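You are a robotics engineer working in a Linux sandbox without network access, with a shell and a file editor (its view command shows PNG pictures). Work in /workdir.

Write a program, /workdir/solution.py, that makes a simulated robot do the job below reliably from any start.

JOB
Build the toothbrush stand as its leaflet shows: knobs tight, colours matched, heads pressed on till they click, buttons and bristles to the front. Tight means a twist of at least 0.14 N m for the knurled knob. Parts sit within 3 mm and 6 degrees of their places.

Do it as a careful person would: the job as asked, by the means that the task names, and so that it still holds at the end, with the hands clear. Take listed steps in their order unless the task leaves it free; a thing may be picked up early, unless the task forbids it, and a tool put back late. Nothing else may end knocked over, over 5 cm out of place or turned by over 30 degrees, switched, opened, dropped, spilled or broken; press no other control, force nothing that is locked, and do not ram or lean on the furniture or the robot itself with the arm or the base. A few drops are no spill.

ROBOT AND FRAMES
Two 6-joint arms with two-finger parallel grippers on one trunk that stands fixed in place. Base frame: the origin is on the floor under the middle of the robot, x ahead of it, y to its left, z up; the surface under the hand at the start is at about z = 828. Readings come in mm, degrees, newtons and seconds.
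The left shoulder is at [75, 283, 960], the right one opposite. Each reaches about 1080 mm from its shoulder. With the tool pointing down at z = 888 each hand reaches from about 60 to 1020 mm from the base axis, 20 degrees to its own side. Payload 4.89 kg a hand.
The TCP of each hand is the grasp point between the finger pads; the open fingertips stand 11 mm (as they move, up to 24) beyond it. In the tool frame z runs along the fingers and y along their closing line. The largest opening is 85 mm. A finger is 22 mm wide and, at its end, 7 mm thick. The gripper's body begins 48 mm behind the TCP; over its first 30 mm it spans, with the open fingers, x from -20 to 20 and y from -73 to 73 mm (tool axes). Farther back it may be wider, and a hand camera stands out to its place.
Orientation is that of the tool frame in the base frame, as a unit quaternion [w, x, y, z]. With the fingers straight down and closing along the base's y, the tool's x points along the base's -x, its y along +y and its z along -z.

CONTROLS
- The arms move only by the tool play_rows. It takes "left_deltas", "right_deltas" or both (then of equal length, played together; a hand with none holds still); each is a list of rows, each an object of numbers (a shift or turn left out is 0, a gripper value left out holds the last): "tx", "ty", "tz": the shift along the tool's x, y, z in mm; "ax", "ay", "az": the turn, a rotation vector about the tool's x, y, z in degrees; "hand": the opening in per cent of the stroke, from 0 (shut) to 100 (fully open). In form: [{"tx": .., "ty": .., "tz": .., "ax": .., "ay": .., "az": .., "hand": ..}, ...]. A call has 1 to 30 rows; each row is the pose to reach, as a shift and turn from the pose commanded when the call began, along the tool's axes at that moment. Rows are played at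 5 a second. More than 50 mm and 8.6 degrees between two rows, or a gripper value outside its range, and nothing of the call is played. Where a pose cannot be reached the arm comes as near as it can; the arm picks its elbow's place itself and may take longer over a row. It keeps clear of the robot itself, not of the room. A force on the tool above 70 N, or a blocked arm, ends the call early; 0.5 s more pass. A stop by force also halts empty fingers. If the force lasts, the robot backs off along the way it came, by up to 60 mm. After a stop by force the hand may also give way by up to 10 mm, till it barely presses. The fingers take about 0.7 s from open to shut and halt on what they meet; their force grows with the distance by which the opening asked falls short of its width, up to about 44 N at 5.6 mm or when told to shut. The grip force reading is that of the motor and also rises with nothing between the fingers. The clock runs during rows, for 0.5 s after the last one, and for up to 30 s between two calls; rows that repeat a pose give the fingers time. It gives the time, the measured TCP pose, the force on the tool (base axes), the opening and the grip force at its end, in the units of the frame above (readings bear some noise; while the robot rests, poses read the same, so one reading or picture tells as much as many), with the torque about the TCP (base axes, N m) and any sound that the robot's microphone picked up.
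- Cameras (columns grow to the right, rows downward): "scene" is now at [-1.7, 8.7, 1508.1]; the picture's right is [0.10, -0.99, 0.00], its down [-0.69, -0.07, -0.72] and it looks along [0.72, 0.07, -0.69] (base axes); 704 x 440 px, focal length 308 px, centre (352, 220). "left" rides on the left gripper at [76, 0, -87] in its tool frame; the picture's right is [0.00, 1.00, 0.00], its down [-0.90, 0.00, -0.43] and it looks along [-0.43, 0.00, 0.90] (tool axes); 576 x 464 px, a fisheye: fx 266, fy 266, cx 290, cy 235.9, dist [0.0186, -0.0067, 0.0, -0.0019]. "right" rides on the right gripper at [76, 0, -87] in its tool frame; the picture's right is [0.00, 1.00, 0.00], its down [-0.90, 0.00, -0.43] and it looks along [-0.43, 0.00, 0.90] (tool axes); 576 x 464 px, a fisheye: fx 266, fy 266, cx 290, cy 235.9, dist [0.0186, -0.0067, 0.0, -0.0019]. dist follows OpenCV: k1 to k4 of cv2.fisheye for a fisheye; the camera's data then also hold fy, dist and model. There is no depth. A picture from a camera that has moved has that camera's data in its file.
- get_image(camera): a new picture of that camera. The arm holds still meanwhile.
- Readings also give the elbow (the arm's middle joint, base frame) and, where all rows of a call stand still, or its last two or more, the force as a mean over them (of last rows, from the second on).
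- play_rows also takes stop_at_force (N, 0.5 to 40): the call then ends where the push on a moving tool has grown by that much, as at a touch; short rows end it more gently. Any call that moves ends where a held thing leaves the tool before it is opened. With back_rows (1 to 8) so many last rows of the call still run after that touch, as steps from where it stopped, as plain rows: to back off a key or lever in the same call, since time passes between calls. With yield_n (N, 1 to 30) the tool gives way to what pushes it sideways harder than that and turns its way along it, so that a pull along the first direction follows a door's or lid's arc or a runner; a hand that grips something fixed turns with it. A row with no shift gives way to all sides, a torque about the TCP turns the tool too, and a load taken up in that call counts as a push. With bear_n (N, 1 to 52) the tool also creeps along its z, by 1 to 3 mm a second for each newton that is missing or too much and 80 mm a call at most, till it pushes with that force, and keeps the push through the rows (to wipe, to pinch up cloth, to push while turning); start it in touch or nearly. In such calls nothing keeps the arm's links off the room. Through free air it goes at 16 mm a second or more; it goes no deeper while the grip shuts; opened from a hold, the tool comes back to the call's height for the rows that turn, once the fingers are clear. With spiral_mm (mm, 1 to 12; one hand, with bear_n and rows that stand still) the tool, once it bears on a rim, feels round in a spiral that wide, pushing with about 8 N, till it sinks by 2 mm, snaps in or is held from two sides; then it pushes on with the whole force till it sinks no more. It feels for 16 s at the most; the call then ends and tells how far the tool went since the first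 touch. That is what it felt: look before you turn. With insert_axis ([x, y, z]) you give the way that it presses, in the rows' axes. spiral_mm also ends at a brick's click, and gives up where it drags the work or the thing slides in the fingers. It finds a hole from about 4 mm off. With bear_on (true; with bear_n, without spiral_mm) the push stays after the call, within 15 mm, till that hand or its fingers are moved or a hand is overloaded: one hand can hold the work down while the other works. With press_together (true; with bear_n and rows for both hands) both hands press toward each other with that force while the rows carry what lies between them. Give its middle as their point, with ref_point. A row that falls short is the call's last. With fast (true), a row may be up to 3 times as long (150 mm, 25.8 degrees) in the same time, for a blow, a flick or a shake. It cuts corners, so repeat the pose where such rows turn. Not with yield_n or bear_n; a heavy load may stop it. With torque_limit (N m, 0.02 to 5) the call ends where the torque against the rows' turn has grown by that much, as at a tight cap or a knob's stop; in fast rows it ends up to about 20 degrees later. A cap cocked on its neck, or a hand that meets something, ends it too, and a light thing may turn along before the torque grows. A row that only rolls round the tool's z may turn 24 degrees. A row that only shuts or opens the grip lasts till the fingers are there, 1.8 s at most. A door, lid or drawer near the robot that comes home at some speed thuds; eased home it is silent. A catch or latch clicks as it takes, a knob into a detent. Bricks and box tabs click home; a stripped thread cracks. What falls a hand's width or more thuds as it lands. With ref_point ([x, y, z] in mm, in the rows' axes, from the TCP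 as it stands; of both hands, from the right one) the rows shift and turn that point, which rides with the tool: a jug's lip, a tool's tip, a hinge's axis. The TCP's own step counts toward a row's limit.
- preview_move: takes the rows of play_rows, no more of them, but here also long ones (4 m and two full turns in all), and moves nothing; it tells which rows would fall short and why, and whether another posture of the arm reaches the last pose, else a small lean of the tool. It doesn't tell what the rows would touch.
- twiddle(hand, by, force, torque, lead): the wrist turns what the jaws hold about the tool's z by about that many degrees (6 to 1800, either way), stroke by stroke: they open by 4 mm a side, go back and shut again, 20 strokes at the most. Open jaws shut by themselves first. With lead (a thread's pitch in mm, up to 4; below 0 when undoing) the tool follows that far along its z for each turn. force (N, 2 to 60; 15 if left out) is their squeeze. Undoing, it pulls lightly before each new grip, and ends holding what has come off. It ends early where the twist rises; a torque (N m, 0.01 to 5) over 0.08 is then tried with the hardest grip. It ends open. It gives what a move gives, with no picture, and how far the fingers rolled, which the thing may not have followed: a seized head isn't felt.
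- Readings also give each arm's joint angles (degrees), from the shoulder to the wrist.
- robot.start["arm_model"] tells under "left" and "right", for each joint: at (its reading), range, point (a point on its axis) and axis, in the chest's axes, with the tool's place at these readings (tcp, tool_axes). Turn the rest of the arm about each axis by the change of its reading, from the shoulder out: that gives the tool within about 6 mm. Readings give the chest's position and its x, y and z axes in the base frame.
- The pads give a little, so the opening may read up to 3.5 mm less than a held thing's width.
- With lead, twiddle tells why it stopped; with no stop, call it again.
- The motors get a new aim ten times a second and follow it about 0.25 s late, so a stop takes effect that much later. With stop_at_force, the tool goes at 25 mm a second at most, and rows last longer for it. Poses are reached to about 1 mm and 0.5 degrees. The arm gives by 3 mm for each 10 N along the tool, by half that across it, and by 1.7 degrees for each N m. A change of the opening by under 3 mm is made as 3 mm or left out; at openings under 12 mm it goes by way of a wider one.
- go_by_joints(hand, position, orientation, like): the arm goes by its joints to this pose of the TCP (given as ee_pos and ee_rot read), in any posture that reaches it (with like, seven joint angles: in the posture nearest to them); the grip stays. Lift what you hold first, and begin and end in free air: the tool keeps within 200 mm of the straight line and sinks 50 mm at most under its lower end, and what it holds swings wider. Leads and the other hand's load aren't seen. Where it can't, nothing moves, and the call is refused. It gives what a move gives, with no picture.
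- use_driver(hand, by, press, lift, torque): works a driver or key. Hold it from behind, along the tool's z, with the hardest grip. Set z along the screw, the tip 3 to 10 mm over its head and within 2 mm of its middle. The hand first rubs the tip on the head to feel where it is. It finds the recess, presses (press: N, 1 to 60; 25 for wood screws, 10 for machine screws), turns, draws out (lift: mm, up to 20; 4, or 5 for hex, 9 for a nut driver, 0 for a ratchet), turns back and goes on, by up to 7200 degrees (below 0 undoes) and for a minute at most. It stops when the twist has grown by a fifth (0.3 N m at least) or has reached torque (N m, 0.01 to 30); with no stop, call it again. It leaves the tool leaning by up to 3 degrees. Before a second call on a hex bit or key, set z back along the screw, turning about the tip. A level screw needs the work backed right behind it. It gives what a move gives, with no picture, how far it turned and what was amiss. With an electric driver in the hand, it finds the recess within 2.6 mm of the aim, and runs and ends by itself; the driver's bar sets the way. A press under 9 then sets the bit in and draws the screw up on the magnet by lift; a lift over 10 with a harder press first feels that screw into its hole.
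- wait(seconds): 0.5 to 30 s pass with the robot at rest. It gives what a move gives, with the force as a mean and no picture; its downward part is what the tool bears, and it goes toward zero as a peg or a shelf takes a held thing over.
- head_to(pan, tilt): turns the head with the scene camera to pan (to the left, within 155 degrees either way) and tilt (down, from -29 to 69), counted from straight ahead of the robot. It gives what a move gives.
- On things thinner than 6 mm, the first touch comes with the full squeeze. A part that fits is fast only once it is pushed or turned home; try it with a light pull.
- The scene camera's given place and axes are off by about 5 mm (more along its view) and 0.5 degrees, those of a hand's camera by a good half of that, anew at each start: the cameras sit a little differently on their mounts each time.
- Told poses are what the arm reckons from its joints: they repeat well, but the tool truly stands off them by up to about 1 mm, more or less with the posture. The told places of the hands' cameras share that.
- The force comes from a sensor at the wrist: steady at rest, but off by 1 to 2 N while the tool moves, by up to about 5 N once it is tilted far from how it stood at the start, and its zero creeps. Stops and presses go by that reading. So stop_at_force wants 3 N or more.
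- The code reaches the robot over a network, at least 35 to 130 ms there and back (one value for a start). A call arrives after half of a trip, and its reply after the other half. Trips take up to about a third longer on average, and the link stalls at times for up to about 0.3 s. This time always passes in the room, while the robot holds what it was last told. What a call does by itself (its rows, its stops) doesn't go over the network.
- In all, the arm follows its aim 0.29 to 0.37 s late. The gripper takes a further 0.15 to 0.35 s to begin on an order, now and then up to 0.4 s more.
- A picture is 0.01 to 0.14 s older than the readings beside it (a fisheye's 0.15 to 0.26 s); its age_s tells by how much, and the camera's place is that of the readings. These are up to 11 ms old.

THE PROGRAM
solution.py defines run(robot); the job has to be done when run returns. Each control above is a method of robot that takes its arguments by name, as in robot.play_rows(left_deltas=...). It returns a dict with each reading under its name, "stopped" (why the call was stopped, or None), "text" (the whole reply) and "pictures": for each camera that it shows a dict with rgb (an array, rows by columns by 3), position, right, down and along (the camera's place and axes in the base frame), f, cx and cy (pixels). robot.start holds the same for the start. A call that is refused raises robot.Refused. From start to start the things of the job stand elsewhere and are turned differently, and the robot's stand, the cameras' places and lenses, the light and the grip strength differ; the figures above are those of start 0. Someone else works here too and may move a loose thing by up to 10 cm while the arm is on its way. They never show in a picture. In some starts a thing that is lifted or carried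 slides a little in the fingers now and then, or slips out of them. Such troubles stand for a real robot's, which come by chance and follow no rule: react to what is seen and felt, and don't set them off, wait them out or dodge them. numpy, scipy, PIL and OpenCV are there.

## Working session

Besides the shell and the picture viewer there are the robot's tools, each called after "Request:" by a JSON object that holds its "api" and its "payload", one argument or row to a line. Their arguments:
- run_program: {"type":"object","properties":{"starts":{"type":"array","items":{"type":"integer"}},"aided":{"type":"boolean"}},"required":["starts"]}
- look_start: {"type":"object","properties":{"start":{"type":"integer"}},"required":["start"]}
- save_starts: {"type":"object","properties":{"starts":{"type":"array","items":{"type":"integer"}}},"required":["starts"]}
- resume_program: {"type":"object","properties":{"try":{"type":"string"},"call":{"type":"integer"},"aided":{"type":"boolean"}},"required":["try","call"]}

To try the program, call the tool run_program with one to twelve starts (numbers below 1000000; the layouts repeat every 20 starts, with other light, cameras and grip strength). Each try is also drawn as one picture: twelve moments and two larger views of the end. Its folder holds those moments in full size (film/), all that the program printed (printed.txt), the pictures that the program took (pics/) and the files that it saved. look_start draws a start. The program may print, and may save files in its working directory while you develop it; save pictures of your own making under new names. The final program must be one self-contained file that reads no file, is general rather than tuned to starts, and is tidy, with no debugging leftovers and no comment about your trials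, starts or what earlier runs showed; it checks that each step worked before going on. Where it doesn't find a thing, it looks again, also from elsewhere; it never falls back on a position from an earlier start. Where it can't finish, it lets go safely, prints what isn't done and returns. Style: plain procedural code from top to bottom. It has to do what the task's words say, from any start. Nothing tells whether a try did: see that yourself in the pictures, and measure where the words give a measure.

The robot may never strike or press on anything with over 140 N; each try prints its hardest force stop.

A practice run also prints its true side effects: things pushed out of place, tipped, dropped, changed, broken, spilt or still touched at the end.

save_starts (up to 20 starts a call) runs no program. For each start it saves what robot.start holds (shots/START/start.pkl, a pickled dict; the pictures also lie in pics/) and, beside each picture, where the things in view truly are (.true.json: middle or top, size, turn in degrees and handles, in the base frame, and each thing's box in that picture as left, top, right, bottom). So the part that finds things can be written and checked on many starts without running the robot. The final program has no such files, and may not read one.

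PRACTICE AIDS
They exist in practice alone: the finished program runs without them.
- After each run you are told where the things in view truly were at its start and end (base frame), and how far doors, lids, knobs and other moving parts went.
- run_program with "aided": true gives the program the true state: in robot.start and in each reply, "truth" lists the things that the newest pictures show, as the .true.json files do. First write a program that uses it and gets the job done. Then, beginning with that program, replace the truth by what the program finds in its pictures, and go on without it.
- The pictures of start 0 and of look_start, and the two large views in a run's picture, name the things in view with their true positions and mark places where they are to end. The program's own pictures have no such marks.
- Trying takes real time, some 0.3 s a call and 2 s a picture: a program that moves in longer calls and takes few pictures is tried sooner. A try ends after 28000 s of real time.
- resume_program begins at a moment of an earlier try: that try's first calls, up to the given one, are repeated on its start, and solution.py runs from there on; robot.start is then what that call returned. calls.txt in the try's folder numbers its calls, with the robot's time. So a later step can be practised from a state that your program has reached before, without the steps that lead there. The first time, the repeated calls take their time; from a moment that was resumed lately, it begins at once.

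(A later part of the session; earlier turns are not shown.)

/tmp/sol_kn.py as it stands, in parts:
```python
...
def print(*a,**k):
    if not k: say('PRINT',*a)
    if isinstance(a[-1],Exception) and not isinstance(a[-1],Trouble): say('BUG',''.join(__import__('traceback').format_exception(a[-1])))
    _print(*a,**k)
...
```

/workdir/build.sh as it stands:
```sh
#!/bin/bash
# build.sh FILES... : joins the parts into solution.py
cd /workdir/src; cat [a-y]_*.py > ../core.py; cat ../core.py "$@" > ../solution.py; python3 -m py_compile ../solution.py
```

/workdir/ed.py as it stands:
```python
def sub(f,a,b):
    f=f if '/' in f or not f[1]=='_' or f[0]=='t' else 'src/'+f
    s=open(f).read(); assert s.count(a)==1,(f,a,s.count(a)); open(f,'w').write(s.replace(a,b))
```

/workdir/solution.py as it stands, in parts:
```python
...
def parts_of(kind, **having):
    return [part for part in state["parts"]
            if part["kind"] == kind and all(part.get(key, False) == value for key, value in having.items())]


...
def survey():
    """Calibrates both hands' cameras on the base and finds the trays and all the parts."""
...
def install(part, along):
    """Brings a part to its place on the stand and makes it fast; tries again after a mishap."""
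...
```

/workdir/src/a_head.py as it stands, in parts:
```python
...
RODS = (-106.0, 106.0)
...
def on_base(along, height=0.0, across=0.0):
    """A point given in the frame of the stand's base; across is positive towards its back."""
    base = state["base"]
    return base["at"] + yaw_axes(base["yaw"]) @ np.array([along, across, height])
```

View /workdir/v/f406b.png

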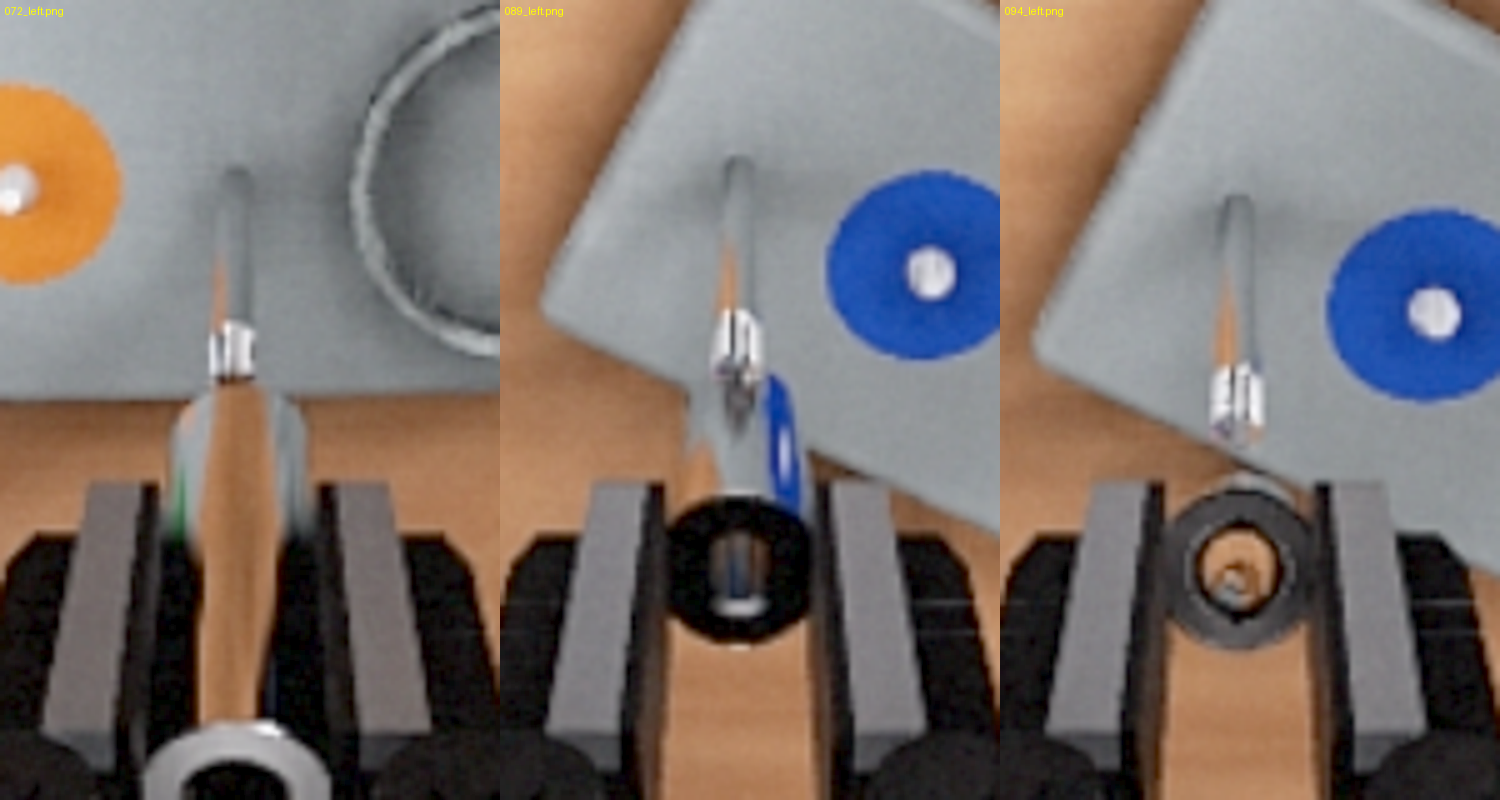

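```bash
cd /workdir && cp solution.py old/solution_053_final.py && rm -rf old/src20 && cp -r src old/src20 && grep -n "SAG" src/[a-y]_*.py && grep -n "^def carried" -A28 solution.py && grep -n "^def travel" -A62 solution.py && ls src && grep -A22 "INSTALL spacer" runs/040_start228/out.txt | cut -c1-190 | sed -n 1,45p
```

```text
src/a_head.py:54:SAG = {"handle": 32.0}  # the room left under a carried part that can slide far down in the fingers and still be held
src/c_move.py:101:    loads = [load_shape(part, SAG.get(part["kind"], 0)) for part in state["parts"] if part.get("held") == hand]
src/i_handle.py:212:        pose = pose_for(part["grip"], foot + UP * (entry + 12 + SAG.get(kind, 0)), yaw)
src/i_handle.py:213:        if kind in SAG:
336:def carried(hand):
337-    """Balls that cover what the hand holds."""
338-    loads = [load_shape(part, SAG.get(part["kind"], 0)) for part in state["parts"] if part.get("held") == hand]
339-    return np.concatenate([np.zeros((0, 4))] + loads)
340-
341-
342-def within_reach(hand, pose, spare=15.0):
343-    """The pose, drawn in towards the shoulder as far as the arm's reach asks."""
344-    step = np.r_[10 * unit(state["shoulder"][hand][:2] - pose[:2]), 0, 0, 0]
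345-    while arm_shape(hand, pose)[0] < min(spare, arm_shape(hand, pose + step)[0] - 3):
346-        pose = pose + step
347-    return pose.copy()
348-
349-
350-def low_ways(hand, start, goal, balls, blocks):
351-    """Ways on which a load stays low and over flat ground, so that a fall does little harm; the best comes first."""
352-    blocks = np.r_[blocks, [block((state["edge"] + BARE_DEPTH + 100, 0, state["table"]), (100, 900, 60))]]
353-    tracks, ways = [[goal]], []
354-    for lane in (start[0], goal[0], *(state["edge"] + np.arange(50, 236, 30))):
355-        tracks.append([np.r_[lane, start[1:]], np.r_[lane, goal[1:]], goal])
356-    for track in tracks:
357-        poses = np.array([start] + spaced([start] + track, CARRY_STEP))
358-        poses[:, 2] = lowest = min(start[2], goal[2])
359-        poses[[0, -1], 2] = start[2], goal[2]
360-        for pose in poses[1:-1]:
361-            while pose[2] < lowest + 220:
362-                lacking = 22 - clearance(hand, pose, balls, blocks)[1]
363-                if lacking <= 0:
364-                    break
374:def travel(hand, goal, opening=None):
375-    """Goes to the goal by a way that keeps arm, gripper and load clear of everything known."""
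376-    start, blocks = pose_of(hand), obstacles()
377-    load = carried(hand)
378-    balls = np.r_[gripper_shape(opening_of(hand)), load]
379-    if opening is not None and abs(opening - opening_of(hand)) > 3:
380-        balls = np.r_[balls, gripper_shape(opening)]
381-    ends = [clearance(hand, pose, balls, blocks) for pose in (start, goal)]
382-    if ends[1][0] < -12:
383-        raise Trouble("the %s hand cannot reach there" % hand)
384-    least_spare = min(0.0, ends[0][0], ends[1][0]) - 1
385-    ways, detours = low_ways(hand, start, goal, balls, blocks) if len(load) else [[goal]], []
386-    margin, step = (16.0, CARRY_STEP) if len(load) else (25.0, 45.0)
387-    for height in max(start[2], goal[2]) + np.array([0, 25, 50, 80, 120, 160, 220]):
388-        halfway, above = ([within_reach(hand, raised(pose, share * (height - pose[2])), 3) for pose in (start, goal)]
389-                          for share in (0.5, 1))
390-        middle = (above[0] + above[1]) / 2
391-        middle[:2] += 0.2 * (state["shoulder"][hand][:2] * (1, 0) - middle[:2])
392-        ways.append(above + [goal])
393-        (detours if len(load) else ways).append([above[0], middle, above[1], goal])  # it may leave the counter
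394-        detours.append([above[0], *(np.array(above) * (1, 1, 1, 1, 0)), above[1], goal])  # it turns untilted
395-        detours.append([halfway[0], *above, halfway[1], goal])  # at full reach it rises before it draws in
396-    best = (-np.inf, None)
397-    for way in ways + detours:
398-        worst = np.inf
399-        for pose in spaced([start] + way, 16, 8):
400-            spare, gap = clearance(hand, pose, balls, blocks)
401-            wanted = min([margin] + [end[1] + 0.15 * np.linalg.norm(pose[:3] - at[:3])
402-                                     for end, at in zip(ends, (start, goal))])
403-            worst = min(worst, gap - wanted, -100 if spare < least_spare else np.inf)
404-            if worst <= best[0]:
405-                break
406-        if worst > best[0]:
407-            best = (worst, way)
408-        if best[0] > -1:
409-            break
410-    if best[0] < -18:
411-        raise Trouble("no clear way for the %s hand" % hand)
412-    glide(hand, best[1], opening, step)
413-
414-# ---------------------------------------------------------------- pictures
415-
416-def make_view(picture):
417-    axes = np.stack([picture["right"], picture["down"], picture["along"]], 1)
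418-    rgb = picture["rgb"].astype(np.float32) / 255
419-    view = {"rgb": rgb, "told": (np.array(picture["position"], float), axes),
420-            "focal": np.array([picture["f"], picture.get("fy", picture["f"])]),
421-            "centre": np.array([picture["cx"], picture["cy"]]),
422-            "dist": picture["dist"] if picture.get("model") == "fisheye" else None,
423-            "free": np.ones(rgb.shape[:2], np.float32)}
424-    return mounted(view, np.zeros(6))
425-
426-
427-def mounted(view, error):
428-    """The view with its camera shifted and turned on its mount by the given error."""
429-    place, axes = view["told"]
430-    return dict(view, place=place + axes @ error[:3],
431-                axes=axes @ Rotation.from_rotvec(error[3:], degrees=True).as_matrix())
432-
433-
434-def project(view, points):
435-    local = (np.asarray(points) - view["place"]) @ view["axes"]
436-    if view["dist"] is None:
a_head.py
b_arm.py
c_move.py
d_see.py
dev.txt
e_world.py
f_find.py
g_survey.py
h_plan.py
i_handle.py
j_main.py
known.txt
z_data.py
z_drop.py
z_jam.py
z_kn.py
z_none.py
z_phys.py
z_pin.py
z_res.py
z_sl.py
  77.9 INSTALL spacer -106.0 cpu 5
  77.9  plan ('left', [592.0, 427.0, 879.0, -60.0, 0.0], -30, [651.0, 129.0, 851.0], 0)
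  81.5  find spacer True [592.1, 427.9, 832.2] err [-0.9, -0.1, 0.7] yaw -103.0 lean 0.0/0 0.65(31) v24
  81.5  find beaker False [632.3, 231.5, 832.2] err [-0.7, -1.5, 0.7] yaw -76.0 lean 0.0/0  v24
  89.7  find beaker True [632.6, 231.7, 832.2] err [-0.4, -1.3, 0.7] yaw -76.0 lean 0.0/0 0.93(169) v26
  89.7  took False [632.0, 232.2, 1012.2, 65.3, 0.2] F=[0.3, 0.0, 0.0] op=85.0
  89.7  plan ('left', [592.0, 428.0, 879.0, -60.0, 0.0], -30, [651.0, 129.0, 851.0], 0)
  94.4  find spacer True [591.9, 428.1, 832.2] err [-1.1, 0.1, 0.7] yaw -103.0 lean 0.0/0 0.75(36) 0.35(17) v27
  94.4  find beaker False [632.6, 231.7, 832.2] err [-0.4, -1.3, 0.7] yaw -76.0 lean 0.0/0  v27
  99.2  took True [591.4, 428.2, 878.9, -60.1, 0.4] F=[0.4, 0.6, 0.2] op=16.1
 107.9  stand True [656.8, 23.2, 850.7] -87.26 1.00(192)
 107.9  grip [-0.5, -0.1, 47.3] err [-0.4, -0.4, 0.7] yaw -112.8 lean 0.5/0 0.84(31) 0.74(28) 0.29(11) 0.31(12) 0.09(4) 0.92(34) v28
 109.1  poise miss [-0.2, -0.5, 0.4] [651.6, 129.7, 975.1, -29.9, 0.2] F=[0.3, 0.3, 0.3] op=15.2
 113.3  down 4 N left 3.2 [651.5, 130.0, 898.2, -29.9, 0.2] F=[0.0, 0.6, 0.4] op=15.2
 116.2  inspect spacer True True [-0.2, 0.4, 0.0] err [-0.5, -0.5, 1.2] yaw -144.3 lean 0.0/0 z -1.1 0.50(24) v29
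 116.2 INSTALL spacer 106.0 cpu 6
 116.2  plan ('left', [586.0, 297.0, 879.0, -15.0, 0.0], -15, [662.0, -83.0, 851.0], 0)
 118.8  find spacer True [585.2, 297.3, 832.2] err [-0.8, -0.7, 0.7] yaw -152.0 lean 0.0/0 0.92(44) 0.48(23) v30
 118.8  find beaker False [632.6, 231.7, 832.2] err [-0.4, -1.3, 0.7] yaw -76.0 lean 0.0/0  v30
 126.0  find beaker True [632.0, 231.7, 832.2] err [-1.0, -1.3, 0.7] yaw -76.0 lean 0.0/0 0.91(165) v32
 126.0  took False [632.2, 232.2, 1011.3, 65.1, 0.3] F=[-0.1, 0.2, 0.0] op=85.0
 126.0  plan ('left', [585.0, 297.0, 879.0, -15.0, 0.0], -15, [662.0, -83.0, 851.0], 0)
 130.2  find spacer True [585.2, 297.1, 832.2] err [-0.8, -0.9, 0.7] yaw -152.0 lean 0.0/0 0.85(41) 0.52(25) v33
 130.2  find beaker False [632.0, 231.7, 832.2] err [-1.0, -1.3, 0.7] yaw -76.0 lean 0.0/0  v33
 135.0  took True [585.3, 297.1, 879.5, -15.2, 0.3] F=[-0.4, 0.0, -0.1] op=15.6
 146.9  stand True [656.1, 22.9, 850.7] -87.23 1.00(192)
 146.9  grip [0.0, -0.9, 47.0] err [-1.0, -0.9, 0.8] yaw -152.5 lean 0.2/0 0.71(30) 0.75(30) 0.21(8) 0.15(6) 0.17(8) 0.78(31) v34
 148.0  poise miss [0.0, 0.2, 0.2] [661.6, -82.2, 975.0, -15.2, 0.2] F=[0.2, 0.6, -0.4] op=15.6
 150.9   ! feel_down the spacer slipped out 
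 150.9 PRINT Mishap: the spacer slipped out
 150.9 RECOVER [661.6, -82.0, 929.3, -15.2, 0.2] F=[-0.2, 1.6, 3.0] op=5.5
 158.1  stand True [656.5, 22.8, 850.7] -87.16 1.00(192) 1.00(192)
 164.3  inspect spacer True True [-0.2, -0.2, 0.0] err [-0.5, -1.3, 1.2] yaw -168.2 lean 0.0/0 z -0.4 0.67(97) v37
 164.3 INSTALL plate 0.0 cpu 8
 164.3  plan ('left', [730.0, 320.0, 869.0, -85.0, -0.0], -87, [656.0, 23.0, 906.0], 0)
 168.8  find plate True [730.3, 319.4, 847.2] err [0.3, -0.6, 1.2] yaw 0.0 lean 0.1/0 0.78(146) v38
 168.8  find beaker False [632.0, 231.7, 832.2] err [-1.0, -1.3, 0.7] yaw -76.0 lean 0.0/0  v38
 177.6  find beaker True [632.1, 231.8, 832.2] err [-0.9, -1.2, 0.7] yaw -76.0 lean 0.0/0 0.94(171) v40
```

```bash
cd /workdir && cat > t_sp.py <<'E'
import sys,glob,re,numpy as np
n=[];err=[]
for f in sorted(sum((glob.glob(f'runs/{p}_*/out.txt') for p in sys.argv[1:]),[])):
    for blk in open(f).read().split('INSTALL ')[1:]:
        if not blk.startswith('spacer'): continue
        d=re.findall(r'down 4 N left ([-\d.]+)',blk); g=re.findall(r'grip \[([^\]]*)\]',blk)
        n.append(len(d))
        z=[float(x.split(',')[2]) for x in g]
        if len(d)!=1 or max(z,default=0)>50 or 'PRINT' in blk: print(f[5:-8],d,z,re.findall(r'PRINT (.{0,60})',blk))
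print(len(n),np.bincount(n))
E
python3 t_sp.py 040 043 044 046 052
```

```text
040_start223 ['76.4', '3.2'] [46.1, 45.9] []
040_start225 ['76.3', '76.9', '78.4', '76.9', '3.4'] [46.6, 46.1] []
040_start225 ['77.6', '78.6', '77.6', '78.5', '3.9'] [52.5, 52.5] []
040_start228 [] [47.0] ['Mishap: the spacer slipped out']
040_start229 ['1.6'] [68.6] []
040_start229 ['78.0', '34.3'] [45.3, 45.3] []
040_start230 ['76.5', '76.3', '76.2', '77.8', '77.2', '76.5', '78.0', '3.1'] [41.5, 41.6] []
043_start233 ['8.6', '3.0'] [46.6] []
043_start234 ['76.8', '3.4'] [45.6, 45.7] []
044_start248 ['76.9', '76.7', '3.3'] [46.8, 46.9] []
044_start249 ['78.1', '78.4', '4.9'] [44.8, 44.9] []
044_start250 ['2.9'] [41.4] ['Mishap: the spacer is not where it was']
044_start253 ['8.5', '3.2'] [46.3] []
046_start257 ['76.3', '76.6', '3.4'] [68.4, 67.9] []
046_start260 ['76.6', '3.7'] [44.9, 44.8] []
046_start264 ['75.7', '75.8', '77.3', '24.8'] [45.3, 44.7] []
052_start293 ['8.2', '3.5'] [46.0] []
052_start294 ['76.1', '76.6', '77.3', '76.9', '77.6', '78.6', '41.3'] [46.0, 45.9] []
052_start295 ['77.2', '77.9', '9.4'] [45.6, 45.5] []
052_start296 ['76.4', '76.9', '76.9', '76.7', '77.0', '78.2', '61.5'] [46.9, 46.3] []
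120 [  1 102   7   4   1   2   0   2   1]
```

```bash
cd /workdir && cat src/z_sl.py | head -40; grep -n "^def load_shape" -A16 solution.py; python3 - <<'E'
from ed import sub
sub('a_head.py','''SAG = {"handle": 32.0}  # the room left under a carried part that can slide far down in the fingers and still be held''',
'''SAG = {"spacer": 24.0, "handle": 32.0}  # the room left under a carried part that can slide far down in the fingers''')
E
cat > src/z_sp.py <<'E'


def build():
    survey()
    rods = sorted(RODS, key=lambda along: -on_base(along)[1])
    for along, part in zip(rods, sorted(parts_of("spacer"), key=awkwardness)):
        install(part, along)
E
./build.sh dev.txt z_sp.py
```

```text
SL=[0]
CASES=[[(33,0),(42,0),(33,-14),(33,25)],[(33,32),(33,0),(22,0),(36,-25)],[(38,0),(33,14),(30,0),(33,-32)],[(33,-20),(44,0),(33,20),(33,0)]]
_take=take
def take(hand,part,pose,fresh):
    if part['kind']!='handle' or part.get('devdone') or part.get('placed'): return _take(hand,part,pose,fresh)
    part['devdone']=True; d,sw=CASES[int(abs(state['robot'].start['head pan, tilt'][0])*10+abs(state['robot'].start['left_ee_pos'][0])*10)%4][SL[0]]; SL[0]+=1
    use(hand); before=part['at']; travel(hand,raised(pose,clear_height(part,pose)),wide(part)); look_again(hand,part); pose=pose+np.r_[part['at']-before,0,0]
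    nominal=grip_at(part,pose[:3],tool_axes(pose)); real=pose.copy(); real[4]+=sw
    real[:3]=part['at']+UP*(88+d)-20*tool_axes(real)[:,2]
    if sw==0: real=raised(pose,d)
    if rating(hand,real,30,gripper_shape(wide(part)),obstacles([part]))==np.inf: real=raised(pose,d); sw=0
    travel(hand,raised(real,55)); glide(hand,[real],step=14,stop_at_force=10); set_opening(hand,0)
    part.update(held=hand,grip=(nominal[0]*(1,0,1),nominal[1])); say('DEVSLIDE',d,sw,status(hand))
    if sw: lift(hand,130); glide(hand,[within_reach(hand,np.r_[pose_of(hand)[:4],pose[4]],3)])
    else: state['skip']=d
    return True
_lift=lift
def lift(hand,h): _lift(hand,max(h-state.pop('skip',0),1))
def build():
    survey()
    rods = sorted(RODS, key=lambda along: -on_base(along)[1])
    for kind, places in (("spacer", rods), ("plate", [0.0]), ("knob", rods)):
        for along, part in zip(places, sorted(parts_of(kind), key=awkwardness)): install(part, along)
    for along, colour in sorted(zip(DISCS, state["base"]["colours"]), key=lambda disc: -on_base(disc[0])[1]):
        install(parts_of("handle", colour=colour)[0], along)
_call2=call
def call(name,**k):
    return {'text':'torque asked'} if name=='twiddle' else _call2(name,**k)
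791:def load_shape(part, sag=0.0):
792-    """Balls that cover a held part, and so much room beyond its foot, in the tool frame."""
793-    radius, height = SIZE[part["kind"]]
794-    if part["kind"] == "plate":
795-        points, radius = [(x, y, 4) for x in range(-115, 116, 10) for y in (-19, 0, 19)], 5.0
796-    else:
797-        points = [(0, 0, z) for z in np.linspace(0.7 * radius - sag, height - radius, int((height + sag) / radius) + 1)]
798-    offset, axes = part["grip"]
799-    return np.c_[offset + np.array(points) @ axes.T, np.full(len(points), radius)]
800-
801-
802-def base_block():
803-    return block(on_base(36, -BASE_THICK / 2), (162, 45, BASE_THICK / 2), state["base"]["yaw"])
804-
805-
806-def tray_block(hand):
807-    tray = state["trays"][hand]
```

Request:
{"api": "run_program", "payload": {
  "starts": [406,229,257,230,294,296,264,225,412,413,417,418],
  "aided": true
}}

```text
start 406: the program ran to its end; ended at 155 s after 78 calls; force stops 0; side effects: none; picture: runs/054_start406/film.png
truly, at the start (base frame, mm): toothbrush stand base middle [717.0, 39.0, 876.0], turned 61.0 degrees; spacer tube middle [644.0, 333.0, 859.0], turned 118.0 degrees; spacer tube middle [626.0, 415.0, 859.0], turned -129.0 degrees; bamboo rack plate middle [779.0, 350.0, 850.0], turned -90.0 degrees; rinsing beaker middle [646.0, 272.0, 874.0], turned -174.0 degrees; blue brush handle middle [774.0, -343.0, 907.0], turned -92.0 degrees; pink brush handle middle [778.0, -219.0, 907.0], turned -92.0 degrees; green brush handle middle [772.0, -405.0, 907.0], turned -92.0 degrees; orange brush handle middle [776.0, -281.0, 907.0], turned -92.0 degrees; knurled knob middle [659.0, 380.0, 841.0], turned -90.0 degrees; knurled knob middle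 [714.0, 380.0, 841.0], turned -90.0 degrees; blue brush head middle [679.0, -278.0, 866.0], turned -92.0 degrees; pink brush head middle [675.0, -402.0, 866.0], turned -92.0 degrees; green brush head middle [681.0, -216.0, 866.0], turned -92.0 degrees; orange brush head middle [677.0, -340.0, 866.0], turned -92.0 degrees; stand parts tray middle [714.0, 350.0, 837.0], turned -90.0 degrees
truly, at the end (base frame, mm): toothbrush stand base middle [717.0, 39.0, 876.0], turned 61.0 degrees; spacer tube middle [750.0, 100.0, 877.0], turned 67.0 degrees; spacer tube middle [649.0, -86.0, 877.0], turned -135.0 degrees; bamboo rack plate middle [779.0, 350.0, 850.0], turned -90.0 degrees; rinsing beaker middle [646.0, 272.0, 874.0], turned -174.0 degrees; blue brush handle middle [774.0, -343.0, 907.0], turned -92.0 degrees; pink brush handle middle [778.0, -219.0, 907.0], turned -92.0 degrees; green brush handle middle [772.0, -405.0, 907.0], turned -92.0 degrees; orange brush handle middle [776.0, -281.0, 907.0], turned -92.0 degrees; knurled knob middle [659.0, 380.0, 841.0], turned -90.0 degrees; knurled knob middle [714.0, 380.0, 841.0], turned -90.0 degrees; blue brush head middle [679.0, -278.0, 866.0], turned -92.0 degrees; pink brush head middle [675.0, -402.0, 866.0], turned -92.0 degrees; green brush head middle [681.0, -216.0, 866.0], turned -92.0 degrees; orange brush head middle [677.0, -340.0, 866.0], turned -92.0 degrees
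Not done: plate, knob, knob, blue handle, pink handle, green handle, orange handle, blue head, pink head, green head, orange head, beaker

start 229: the program ran to its end; ended at 156 s after 91 calls; force stops 0; side effects: none; picture: runs/054_start229/film.png
truly, at the start (base frame, mm): toothbrush stand base middle [678.0, 32.0, 876.0], turned -91.0 degrees; spacer tube middle [674.0, 419.0, 859.0], turned 31.0 degrees; spacer tube middle [626.0, 422.0, 859.0], turned -143.0 degrees; bamboo rack plate middle [779.0, 350.0, 850.0], turned -90.0 degrees; rinsing beaker middle [666.0, 314.0, 874.0], turned -9.0 degrees; blue brush handle middle [743.0, -330.0, 907.0], turned -89.0 degrees; pink brush handle middle [740.0, -206.0, 907.0], turned -89.0 degrees; green brush handle middle [744.0, -392.0, 907.0], turned -89.0 degrees; orange brush handle middle [741.0, -268.0, 907.0], turned -89.0 degrees; knurled knob middle [659.0, 380.0, 841.0], turned -90.0 degrees; knurled knob middle [714.0, 380.0, 841.0], turned -90.0 degrees; blue brush head middle [644.0, -270.0, 866.0], turned -89.0 degrees; pink brush head middle [648.0, -394.0, 866.0], turned -89.0 degrees; green brush head middle [643.0, -208.0, 866.0], turned -89.0 degrees; orange brush head middle [646.0, -332.0, 866.0], turned -89.0 degrees; toothbrush tray middle [692.0, -300.0, 841.0], turned -89.0 degrees
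truly, at the end (base frame, mm): toothbrush stand base middle [678.0, 32.0, 876.0], turned -91.0 degrees; spacer tube middle [681.0, 174.0, 877.0], turned 47.0 degrees; spacer tube middle [676.0, -38.0, 877.0], turned -135.0 degrees; bamboo rack plate middle [779.0, 350.0, 850.0], turned -90.0 degrees; rinsing beaker middle [666.0, 314.0, 874.0], turned -9.0 degrees; blue brush handle middle [743.0, -330.0, 907.0], turned -89.0 degrees; pink brush handle middle [740.0, -206.0, 907.0], turned -89.0 degrees; green brush handle middle [744.0, -392.0, 907.0], turned -89.0 degrees; orange brush handle middle [741.0, -268.0, 907.0], turned -89.0 degrees; knurled knob middle [659.0, 380.0, 841.0], turned -90.0 degrees; knurled knob middle [714.0, 380.0, 841.0], turned -90.0 degrees; blue brush head middle [644.0, -270.0, 866.0], turned -89.0 degrees; pink brush head middle [648.0, -394.0, 866.0], turned -89.0 degrees; green brush head middle [643.0, -208.0, 866.0], turned -89.0 degrees; orange brush head middle [646.0, -332.0, 866.0], turned -89.0 degrees
Not done: plate, knob, knob, blue handle, pink handle, green handle, orange handle, blue head, pink head, green head, orange head, beaker

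start 257: the program ran to its end; ended at 150 s after 83 calls; force stops 0; side effects: none; picture: runs/054_start257/film.png
truly, at the start (base frame, mm): toothbrush stand base middle [656.0, 17.0, 876.0], turned 128.0 degrees; spacer tube middle [626.0, 454.0, 859.0], turned -99.0 degrees; spacer tube middle [668.0, 351.0, 859.0], turned 86.0 degrees; bamboo rack plate middle [731.0, 346.0, 850.0], turned -99.0 degrees; rinsing beaker middle [594.0, 311.0, 874.0], turned -132.0 degrees; blue brush handle middle [721.0, -332.0, 907.0], turned -84.0 degrees; pink brush handle middle [709.0, -209.0, 907.0], turned -84.0 degrees; green brush handle middle [727.0, -394.0, 907.0], turned -84.0 degrees; orange brush handle middle [715.0, -271.0, 907.0], turned -84.0 degrees; knurled knob middle [600.0, 412.0, 841.0], turned -157.0 degrees; knurled knob middle [674.0, 404.0, 841.0], turned 110.0 degrees; blue brush head middle [618.0, -280.0, 866.0], turned -84.0 degrees; pink brush head middle [631.0, -403.0, 866.0], turned -84.0 degrees; green brush head middle [612.0, -218.0, 866.0], turned -84.0 degrees; orange brush head middle [624.0, -342.0, 866.0], turned -84.0 degrees; stand parts tray middle [666.0, 356.0, 837.0], turned -99.0 degrees
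truly, at the end (base frame, mm): toothbrush stand base middle [656.0, 17.0, 876.0], turned 128.0 degrees; spacer tube middle [743.0, -95.0, 877.0], turned -89.0 degrees; spacer tube middle [613.0, 73.0, 877.0], turned 91.0 degrees; bamboo rack plate middle [730.0, 346.0, 850.0], turned -99.0 degrees; rinsing beaker middle [594.0, 311.0, 874.0], turned -132.0 degrees; blue brush handle middle [721.0, -332.0, 907.0], turned -84.0 degrees; pink brush handle middle [709.0, -209.0, 907.0], turned -84.0 degrees; green brush handle middle [727.0, -394.0, 907.0], turned -84.0 degrees; orange brush handle middle [715.0, -271.0, 907.0], turned -84.0 degrees; knurled knob middle [600.0, 412.0, 841.0], turned -157.0 degrees; knurled knob middle [674.0, 404.0, 841.0], turned 110.0 degrees; blue brush head middle [618.0, -280.0, 866.0], turned -84.0 degrees; pink brush head middle [631.0, -403.0, 866.0], turned -84.0 degrees; green brush head middle [612.0, -218.0, 866.0], turned -84.0 degrees; orange brush head middle [624.0, -342.0, 866.0], turned -84.0 degrees; stand parts tray middle [666.0, 356.0, 837.0], turned -99.0 degrees
Not done: plate, knob, knob, blue handle, pink handle, green handle, orange handle, blue head, pink head, green head, orange head, beaker

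start 230: the program ran to its end; ended at 169 s after 88 calls; force stops 0; side effects: none; picture: runs/054_start230/film.png
truly, at the start (base frame, mm): toothbrush stand base middle [697.0, 88.0, 876.0], turned -90.0 degrees; spacer tube middle [624.0, 465.0, 859.0], turned -120.0 degrees; spacer tube middle [716.0, 520.0, 859.0], turned 86.0 degrees; bamboo rack plate middle [775.0, 403.0, 850.0], turned -90.0 degrees; rinsing beaker middle [679.0, 312.0, 874.0], turned 40.0 degrees; blue brush handle middle [762.0, -291.0, 907.0], turned -95.0 degrees; pink brush handle middle [773.0, -167.0, 907.0], turned -95.0 degrees; green brush handle middle [757.0, -353.0, 907.0], turned -95.0 degrees; orange brush handle middle [768.0, -229.0, 907.0], turned -95.0 degrees; knurled knob middle [655.0, 432.0, 841.0], turned -90.0 degrees; knurled knob middle [710.0, 433.0, 841.0], turned -90.0 degrees; blue brush head middle [671.0, -221.0, 866.0], turned -95.0 degrees; pink brush head middle [661.0, -345.0, 866.0], turned -95.0 degrees; green brush head middle [676.0, -159.0, 866.0], turned -95.0 degrees; orange brush head middle [666.0, -283.0, 866.0], turned -95.0 degrees; toothbrush tray middle [715.0, -256.0, 841.0], turned -95.0 degrees
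truly, at the end (base frame, mm): toothbrush stand base middle [697.0, 88.0, 876.0], turned -90.0 degrees; spacer tube middle [698.0, 230.0, 877.0], turned -121.0 degrees; spacer tube middle [697.0, 18.0, 877.0], turned 28.0 degrees; bamboo rack plate middle [775.0, 403.0, 850.0], turned -90.0 degrees; rinsing beaker middle [679.0, 312.0, 874.0], turned 40.0 degrees; blue brush handle middle [762.0, -291.0, 907.0], turned -95.0 degrees; pink brush handle middle [773.0, -167.0, 907.0], turned -95.0 degrees; green brush handle middle [757.0, -353.0, 907.0], turned -95.0 degrees; orange brush handle middle [768.0, -229.0, 907.0], turned -95.0 degrees; knurled knob middle [655.0, 432.0, 841.0], turned -90.0 degrees; knurled knob middle [710.0, 433.0, 841.0], turned -90.0 degrees; blue brush head middle [671.0, -221.0, 866.0], turned -95.0 degrees; pink brush head middle [661.0, -345.0, 866.0], turned -95.0 degrees; green brush head middle [676.0, -159.0, 866.0], turned -95.0 degrees; orange brush head middle [666.0, -283.0, 866.0], turned -95.0 degrees
Not done: plate, knob, knob, blue handle, pink handle, green handle, orange handle, blue head, pink head, green head, orange head, beaker

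start 294: the program ran to its end; ended at 143 s after 78 calls; force stops 0; side effects: none; picture: runs/054_start294/film.png
truly, at the start (base frame, mm): toothbrush stand base middle [667.0, 31.0, 876.0], turned -101.0 degrees; spacer tube middle [588.0, 278.0, 859.0], turned -157.0 degrees; spacer tube middle [621.0, 439.0, 859.0], turned -12.0 degrees; bamboo rack plate middle [743.0, 356.0, 850.0], turned -92.0 degrees; rinsing beaker middle [646.0, 294.0, 874.0], turned -92.0 degrees; blue brush handle middle [714.0, -321.0, 907.0], turned -90.0 degrees; pink brush handle middle [714.0, -197.0, 907.0], turned -90.0 degrees; green brush handle middle [714.0, -383.0, 907.0], turned -90.0 degrees; orange brush handle middle [714.0, -259.0, 907.0], turned -90.0 degrees; knurled knob middle [606.0, 390.0, 841.0], turned -96.0 degrees; knurled knob middle [679.0, 388.0, 841.0], turned -92.0 degrees; blue brush head middle [617.0, -259.0, 866.0], turned -90.0 degrees; pink brush head middle [617.0, -383.0, 866.0], turned -90.0 degrees; green brush head middle [617.0, -197.0, 866.0], turned -90.0 degrees; orange brush head middle [617.0, -321.0, 866.0], turned -90.0 degrees; stand parts tray middle [678.0, 358.0, 837.0], turned -92.0 degrees
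truly, at the end (base frame, mm): toothbrush stand base middle [667.0, 31.0, 876.0], turned -101.0 degrees; spacer tube middle [654.0, -38.0, 877.0], turned -162.0 degrees; spacer tube middle [693.0, 170.0, 877.0], turned -1.0 degrees; bamboo rack plate middle [743.0, 356.0, 850.0], turned -92.0 degrees; rinsing beaker middle [646.0, 294.0, 874.0], turned -92.0 degrees; blue brush handle middle [714.0, -321.0, 907.0], turned -90.0 degrees; pink brush handle middle [714.0, -197.0, 907.0], turned -90.0 degrees; green brush handle middle [714.0, -383.0, 907.0], turned -90.0 degrees; orange brush handle middle [714.0, -259.0, 907.0], turned -90.0 degrees; knurled knob middle [606.0, 390.0, 841.0], turned -96.0 degrees; knurled knob middle [679.0, 388.0, 841.0], turned -92.0 degrees; blue brush head middle [617.0, -259.0, 866.0], turned -90.0 degrees; pink brush head middle [617.0, -383.0, 866.0], turned -90.0 degrees; green brush head middle [617.0, -197.0, 866.0], turned -90.0 degrees; orange brush head middle [617.0, -321.0, 866.0], turned -90.0 degrees; stand parts tray middle [678.0, 358.0, 837.0], turned -92.0 degrees
Not done: plate, knob, knob, blue handle, pink handle, green handle, orange handle, blue head, pink head, green head, orange head, beaker

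start 296: the program ran to its end; ended at 149 s after 79 calls; force stops 0; side effects: none; picture: runs/054_start296/film.png
truly, at the start (base frame, mm): toothbrush stand base middle [741.0, 22.0, 876.0], turned -87.0 degrees; spacer tube middle [691.0, 348.0, 859.0], turned -90.0 degrees; spacer tube middle [658.0, 464.0, 859.0], turned 14.0 degrees; bamboo rack plate middle [744.0, 352.0, 850.0], turned -92.0 degrees; rinsing beaker middle [647.0, 291.0, 874.0], turned -92.0 degrees; blue brush handle middle [714.0, -321.0, 907.0], turned -90.0 degrees; pink brush handle middle [714.0, -197.0, 907.0], turned -90.0 degrees; green brush handle middle [714.0, -383.0, 907.0], turned -90.0 degrees; orange brush handle middle [714.0, -259.0, 907.0], turned -90.0 degrees; knurled knob middle [625.0, 386.0, 841.0], turned -92.0 degrees; knurled knob middle [680.0, 385.0, 841.0], turned -92.0 degrees; blue brush head middle [617.0, -259.0, 866.0], turned -90.0 degrees; pink brush head middle [617.0, -383.0, 866.0], turned -90.0 degrees; green brush head middle [617.0, -197.0, 866.0], turned -90.0 degrees; orange brush head middle [617.0, -321.0, 866.0], turned -90.0 degrees; toothbrush tray middle [664.0, -290.0, 841.0], turned -90.0 degrees
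truly, at the end (base frame, mm): toothbrush stand base middle [741.0, 22.0, 876.0], turned -87.0 degrees; spacer tube middle [745.0, -48.0, 877.0], turned -89.0 degrees; spacer tube middle [733.0, 163.0, 877.0], turned 14.0 degrees; bamboo rack plate middle [744.0, 352.0, 850.0], turned -92.0 degrees; rinsing beaker middle [647.0, 291.0, 874.0], turned -92.0 degrees; blue brush handle middle [714.0, -321.0, 907.0], turned -90.0 degrees; pink brush handle middle [714.0, -197.0, 907.0], turned -90.0 degrees; green brush handle middle [714.0, -383.0, 907.0], turned -90.0 degrees; orange brush handle middle [714.0, -259.0, 907.0], turned -90.0 degrees; knurled knob middle [625.0, 386.0, 841.0], turned -92.0 degrees; knurled knob middle [680.0, 385.0, 841.0], turned -92.0 degrees; blue brush head middle [617.0, -259.0, 866.0], turned -90.0 degrees; pink brush head middle [617.0, -383.0, 866.0], turned -90.0 degrees; green brush head middle [617.0, -197.0, 866.0], turned -90.0 degrees; orange brush head middle [617.0, -321.0, 866.0], turned -90.0 degrees; stand parts tray middle [679.0, 355.0, 837.0], turned -92.0 degrees
Not done: plate, knob, knob, blue handle, pink handle, green handle, orange handle, blue head, pink head, green head, orange head, beaker

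start 264: the program ran to its end; ended at 157 s after 87 calls; force stops 0; side effects: none; picture: runs/054_start264/film.png
truly, at the start (base frame, mm): toothbrush stand base middle [840.0, -65.0, 876.0], turned -97.0 degrees; spacer tube middle [723.0, 373.0, 859.0], turned 148.0 degrees; spacer tube middle [784.0, 355.0, 859.0], turned -117.0 degrees; bamboo rack plate middle [873.0, 252.0, 850.0], turned -92.0 degrees; rinsing beaker middle [781.0, 157.0, 874.0], turned -8.0 degrees; blue brush handle middle [871.0, -433.0, 907.0], turned -88.0 degrees; pink brush handle middle [868.0, -309.0, 907.0], turned -88.0 degrees; green brush handle middle [873.0, -495.0, 907.0], turned -88.0 degrees; orange brush handle middle [869.0, -371.0, 907.0], turned -88.0 degrees; knurled knob middle [760.0, 266.0, 841.0], turned -27.0 degrees; knurled knob middle [806.0, 270.0, 841.0], turned 80.0 degrees; blue brush head middle [773.0, -374.0, 866.0], turned -88.0 degrees; pink brush head middle [776.0, -498.0, 866.0], turned -88.0 degrees; green brush head middle [771.0, -312.0, 866.0], turned -88.0 degrees; orange brush head middle [774.0, -436.0, 866.0], turned -88.0 degrees; toothbrush tray middle [820.0, -403.0, 841.0], turned -88.0 degrees
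truly, at the end (base frame, mm): toothbrush stand base middle [840.0, -65.0, 876.0], turned -97.0 degrees; spacer tube middle [831.0, -135.0, 877.0], turned 150.0 degrees; spacer tube middle [858.0, 75.0, 877.0], turned -117.0 degrees; bamboo rack plate middle [873.0, 252.0, 850.0], turned -92.0 degrees; rinsing beaker middle [781.0, 157.0, 874.0], turned -8.0 degrees; blue brush handle middle [871.0, -433.0, 907.0], turned -88.0 degrees; pink brush handle middle [868.0, -309.0, 907.0], turned -88.0 degrees; green brush handle middle [873.0, -495.0, 907.0], turned -88.0 degrees; orange brush handle middle [869.0, -371.0, 907.0], turned -88.0 degrees; knurled knob middle [760.0, 266.0, 841.0], turned -27.0 degrees; knurled knob middle [806.0, 270.0, 841.0], turned 80.0 degrees; blue brush head middle [773.0, -374.0, 866.0], turned -88.0 degrees; pink brush head middle [776.0, -498.0, 866.0], turned -88.0 degrees; green brush head middle [771.0, -312.0, 866.0], turned -88.0 degrees; orange brush head middle [774.0, -436.0, 866.0], turned -88.0 degrees
Not done: plate, knob, knob, blue handle, pink handle, green handle, orange handle, blue head, pink head, green head, orange head, beaker

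start 225: the program ran to its end; ended at 144 s after 76 calls; force stops 0; side effects: none; picture: runs/054_start225/film.png
truly, at the start (base frame, mm): toothbrush stand base middle [764.0, 82.0, 876.0], turned 80.0 degrees; spacer tube middle [689.0, 491.0, 859.0], turned -87.0 degrees; spacer tube middle [758.0, 470.0, 859.0], turned 120.0 degrees; bamboo rack plate middle [813.0, 407.0, 850.0], turned -87.0 degrees; rinsing beaker middle [695.0, 362.0, 874.0], turned 88.0 degrees; blue brush handle middle [814.0, -271.0, 907.0], turned -90.0 degrees; pink brush handle middle [814.0, -147.0, 907.0], turned -90.0 degrees; green brush handle middle [814.0, -333.0, 907.0], turned -90.0 degrees; orange brush handle middle [814.0, -209.0, 907.0], turned -90.0 degrees; knurled knob middle [692.0, 431.0, 841.0], turned -87.0 degrees; knurled knob middle [739.0, 429.0, 841.0], turned -105.0 degrees; blue brush head middle [717.0, -209.0, 866.0], turned -90.0 degrees; pink brush head middle [717.0, -333.0, 866.0], turned -90.0 degrees; green brush head middle [717.0, -147.0, 866.0], turned -90.0 degrees; orange brush head middle [717.0, -271.0, 866.0], turned -90.0 degrees; stand parts tray middle [748.0, 404.0, 837.0], turned -87.0 degrees
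truly, at the end (base frame, mm): toothbrush stand base middle [764.0, 82.0, 876.0], turned 80.0 degrees; spacer tube middle [740.0, -58.0, 877.0], turned -90.0 degrees; spacer tube middle [776.0, 152.0, 877.0], turned 121.0 degrees; bamboo rack plate middle [813.0, 407.0, 850.0], turned -87.0 degrees; rinsing beaker middle [695.0, 362.0, 874.0], turned 88.0 degrees; blue brush handle middle [814.0, -271.0, 907.0], turned -90.0 degrees; pink brush handle middle [814.0, -147.0, 907.0], turned -90.0 degrees; green brush handle middle [814.0, -333.0, 907.0], turned -90.0 degrees; orange brush handle middle [814.0, -209.0, 907.0], turned -90.0 degrees; knurled knob middle [692.0, 431.0, 841.0], turned -87.0 degrees; knurled knob middle [739.0, 429.0, 841.0], turned -105.0 degrees; blue brush head middle [717.0, -209.0, 866.0], turned -90.0 degrees; pink brush head middle [717.0, -333.0, 866.0], turned -90.0 degrees; green brush head middle [717.0, -147.0, 866.0], turned -90.0 degrees; orange brush head middle [717.0, -271.0, 866.0], turned -90.0 degrees
Not done: plate, knob, knob, blue handle, pink handle, green handle, orange handle, blue head, pink head, green head, orange head, beaker

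start 412: the program ran to its end; ended at 145 s after 76 calls; force stops 0; side effects: none; picture: runs/054_start412/film.png
truly, at the start (base frame, mm): toothbrush stand base middle [643.0, 29.0, 876.0], turned -84.0 degrees; spacer tube middle [599.0, 323.0, 859.0], turned 39.0 degrees; spacer tube middle [625.0, 284.0, 859.0], turned 123.0 degrees; bamboo rack plate middle [685.0, 343.0, 850.0], turned -94.0 degrees; rinsing beaker middle [555.0, 261.0, 874.0], turned 151.0 degrees; blue brush handle middle [671.0, -329.0, 907.0], turned -90.0 degrees; pink brush handle middle [671.0, -205.0, 907.0], turned -90.0 degrees; green brush handle middle [670.0, -391.0, 907.0], turned -90.0 degrees; orange brush handle middle [671.0, -267.0, 907.0], turned -90.0 degrees; knurled knob middle [568.0, 382.0, 841.0], turned -94.0 degrees; knurled knob middle [623.0, 378.0, 841.0], turned -94.0 degrees; blue brush head middle [574.0, -267.0, 866.0], turned -90.0 degrees; pink brush head middle [573.0, -391.0, 866.0], turned -90.0 degrees; green brush head middle [574.0, -205.0, 866.0], turned -90.0 degrees; orange brush head middle [574.0, -329.0, 866.0], turned -90.0 degrees; toothbrush tray middle [621.0, -298.0, 841.0], turned -90.0 degrees
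truly, at the end (base frame, mm): toothbrush stand base middle [643.0, 29.0, 876.0], turned -84.0 degrees; spacer tube middle [650.0, -41.0, 877.0], turned 39.0 degrees; spacer tube middle [628.0, 170.0, 877.0], turned 121.0 degrees; bamboo rack plate middle [685.0, 343.0, 850.0], turned -94.0 degrees; rinsing beaker middle [555.0, 261.0, 874.0], turned 151.0 degrees; blue brush handle middle [671.0, -329.0, 907.0], turned -90.0 degrees; pink brush handle middle [671.0, -205.0, 907.0], turned -90.0 degrees; green brush handle middle [670.0, -391.0, 907.0], turned -90.0 degrees; orange brush handle middle [671.0, -267.0, 907.0], turned -90.0 degrees; knurled knob middle [568.0, 382.0, 841.0], turned -94.0 degrees; knurled knob middle [623.0, 378.0, 841.0], turned -94.0 degrees; blue brush head middle [574.0, -267.0, 866.0], turned -90.0 degrees; pink brush head middle [573.0, -391.0, 866.0], turned -90.0 degrees; green brush head middle [574.0, -205.0, 866.0], turned -90.0 degrees; orange brush head middle [574.0, -329.0, 866.0], turned -90.0 degrees; stand parts tray middle [620.0, 348.0, 837.0], turned -94.0 degrees
Not done: plate, knob, knob, blue handle, pink handle, green handle, orange handle, blue head, pink head, green head, orange head, beaker

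start 413: the program ran to its end; ended at 344 s after 217 calls; force stops 0; side effects: none; picture: runs/054_start413/film.png
truly, at the start (base frame, mm): toothbrush stand base middle [738.0, 121.0, 876.0], turned -86.0 degrees; spacer tube middle [647.0, 439.0, 859.0], turned 85.0 degrees; spacer tube middle [632.0, 546.0, 860.0], turned 157.0 degrees; bamboo rack plate middle [795.0, 460.0, 850.0], turned -90.0 degrees; rinsing beaker middle [690.0, 365.0, 874.0], turned -132.0 degrees; blue brush handle middle [748.0, -241.0, 907.0], turned -94.0 degrees; pink brush handle middle [756.0, -117.0, 907.0], turned -94.0 degrees; green brush handle middle [745.0, -303.0, 907.0], turned -94.0 degrees; orange brush handle middle [752.0, -179.0, 907.0], turned -94.0 degrees; knurled knob middle [675.0, 490.0, 841.0], turned -90.0 degrees; knurled knob middle [730.0, 490.0, 841.0], turned -90.0 degrees; blue brush head middle [656.0, -173.0, 866.0], turned -94.0 degrees; pink brush head middle [648.0, -297.0, 866.0], turned -94.0 degrees; green brush head middle [659.0, -111.0, 866.0], turned -94.0 degrees; orange brush head middle [652.0, -235.0, 866.0], turned -94.0 degrees; toothbrush tray middle [700.0, -207.0, 841.0], turned -94.0 degrees
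truly, at the end (base frame, mm): toothbrush stand base middle [738.0, 121.0, 876.0], turned -86.0 degrees; spacer tube middle [728.0, 263.0, 877.0], turned 78.0 degrees; spacer tube middle [744.0, 51.0, 877.0], turned -180.0 degrees; bamboo rack plate middle [794.0, 466.0, 850.0], turned -88.0 degrees; rinsing beaker middle [693.0, 367.0, 874.0], turned -129.0 degrees; blue brush handle middle [748.0, -241.0, 907.0], turned -94.0 degrees; pink brush handle middle [756.0, -117.0, 907.0], turned -94.0 degrees; green brush handle middle [745.0, -303.0, 907.0], turned -94.0 degrees; orange brush handle middle [752.0, -179.0, 907.0], turned -94.0 degrees; knurled knob middle [673.0, 492.0, 841.0], turned -88.0 degrees; knurled knob middle [728.0, 494.0, 841.0], turned -87.0 degrees; blue brush head middle [656.0, -173.0, 866.0], turned -94.0 degrees; pink brush head middle [648.0, -297.0, 866.0], turned -94.0 degrees; green brush head middle [659.0, -111.0, 866.0], turned -94.0 degrees; orange brush head middle [652.0, -235.0, 866.0], turned -94.0 degrees
Mishap: the left hand was stopped: stopped in row 7 (left hand): the held thing left the tool; the commanded pose is now the measured one
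Not done: plate, knob, knob, blue handle, pink handle, green handle, orange handle, blue head, pink head, green head, orange head, beaker

start 417: the program ran to its end; ended at 149 s after 76 calls; force stops 0; side effects: none; picture: runs/054_start417/film.png
truly, at the start (base frame, mm): toothbrush stand base middle [656.0, 17.0, 876.0], turned 128.0 degrees; spacer tube middle [626.0, 454.0, 859.0], turned -99.0 degrees; spacer tube middle [668.0, 351.0, 859.0], turned 86.0 degrees; bamboo rack plate middle [731.0, 346.0, 850.0], turned -99.0 degrees; rinsing beaker middle [594.0, 311.0, 874.0], turned -132.0 degrees; blue brush handle middle [721.0, -332.0, 907.0], turned -84.0 degrees; pink brush handle middle [709.0, -209.0, 907.0], turned -84.0 degrees; green brush handle middle [727.0, -394.0, 907.0], turned -84.0 degrees; orange brush handle middle [715.0, -271.0, 907.0], turned -84.0 degrees; knurled knob middle [600.0, 412.0, 841.0], turned -157.0 degrees; knurled knob middle [674.0, 404.0, 841.0], turned 110.0 degrees; blue brush head middle [618.0, -280.0, 866.0], turned -84.0 degrees; pink brush head middle [631.0, -403.0, 866.0], turned -84.0 degrees; green brush head middle [612.0, -218.0, 866.0], turned -84.0 degrees; orange brush head middle [624.0, -342.0, 866.0], turned -84.0 degrees; stand parts tray middle [666.0, 356.0, 837.0], turned -99.0 degrees
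truly, at the end (base frame, mm): toothbrush stand base middle [656.0, 17.0, 876.0], turned 128.0 degrees; spacer tube middle [742.0, -96.0, 877.0], turned -94.0 degrees; spacer tube middle [613.0, 72.0, 877.0], turned 89.0 degrees; bamboo rack plate middle [731.0, 346.0, 850.0], turned -99.0 degrees; rinsing beaker middle [594.0, 311.0, 874.0], turned -132.0 degrees; blue brush handle middle [721.0, -332.0, 907.0], turned -84.0 degrees; pink brush handle middle [709.0, -209.0, 907.0], turned -84.0 degrees; green brush handle middle [727.0, -394.0, 907.0], turned -84.0 degrees; orange brush handle middle [715.0, -271.0, 907.0], turned -84.0 degrees; knurled knob middle [600.0, 412.0, 841.0], turned -157.0 degrees; knurled knob middle [674.0, 404.0, 841.0], turned 110.0 degrees; blue brush head middle [618.0, -280.0, 866.0], turned -84.0 degrees; pink brush head middle [631.0, -403.0, 866.0], turned -84.0 degrees; green brush head middle [612.0, -218.0, 866.0], turned -84.0 degrees; orange brush head middle [624.0, -342.0, 866.0], turned -84.0 degrees; stand parts tray middle [666.0, 356.0, 837.0], turned -99.0 degrees
Not done: plate, knob, knob, blue handle, pink handle, green handle, orange handle, blue head, pink head, green head, orange head, beaker

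start 418: the program ran to its end; ended at 159 s after 83 calls; force stops 0; side effects: none; picture: runs/054_start418/film.png
truly, at the start (base frame, mm): toothbrush stand base middle [729.0, -23.0, 876.0], turned 100.0 degrees; spacer tube middle [639.0, 404.0, 859.0], turned -44.0 degrees; spacer tube middle [681.0, 366.0, 859.0], turned 43.0 degrees; bamboo rack plate middle [730.0, 296.0, 850.0], turned -95.0 degrees; rinsing beaker middle [617.0, 245.0, 874.0], turned -50.0 degrees; blue brush handle middle [710.0, -376.0, 907.0], turned -93.0 degrees; pink brush handle middle [717.0, -252.0, 907.0], turned -93.0 degrees; green brush handle middle [706.0, -438.0, 907.0], turned -93.0 degrees; orange brush handle middle [713.0, -314.0, 907.0], turned -93.0 degrees; knurled knob middle [613.0, 336.0, 841.0], turned -95.0 degrees; knurled knob middle [668.0, 332.0, 841.0], turned -95.0 degrees; blue brush head middle [616.0, -308.0, 866.0], turned -93.0 degrees; pink brush head middle [609.0, -432.0, 866.0], turned -93.0 degrees; green brush head middle [620.0, -246.0, 866.0], turned -93.0 degrees; orange brush head middle [613.0, -370.0, 866.0], turned -93.0 degrees; toothbrush tray middle [662.0, -342.0, 841.0], turned -93.0 degrees
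truly, at the end (base frame, mm): toothbrush stand base middle [729.0, -23.0, 876.0], turned 100.0 degrees; spacer tube middle [754.0, -163.0, 877.0], turned -75.0 degrees; spacer tube middle [716.0, 45.0, 877.0], turned 44.0 degrees; bamboo rack plate middle [730.0, 296.0, 850.0], turned -95.0 degrees; rinsing beaker middle [617.0, 245.0, 874.0], turned -50.0 degrees; blue brush handle middle [710.0, -376.0, 907.0], turned -93.0 degrees; pink brush handle middle [717.0, -252.0, 907.0], turned -93.0 degrees; green brush handle middle [706.0, -438.0, 907.0], turned -93.0 degrees; orange brush handle middle [713.0, -314.0, 907.0], turned -93.0 degrees; knurled knob middle [613.0, 336.0, 841.0], turned -95.0 degrees; knurled knob middle [668.0, 332.0, 841.0], turned -95.0 degrees; blue brush head middle [616.0, -308.0, 866.0], turned -93.0 degrees; pink brush head middle [609.0, -432.0, 866.0], turned -93.0 degrees; green brush head middle [620.0, -246.0, 866.0], turned -93.0 degrees; orange brush head middle [613.0, -370.0, 866.0], turned -93.0 degrees; toothbrush tray middle [662.0, -342.0, 841.0], turned -93.0 degrees
Not done: plate, knob, knob, blue handle, pink handle, green handle, orange handle, blue head, pink head, green head, orange head, beaker
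```

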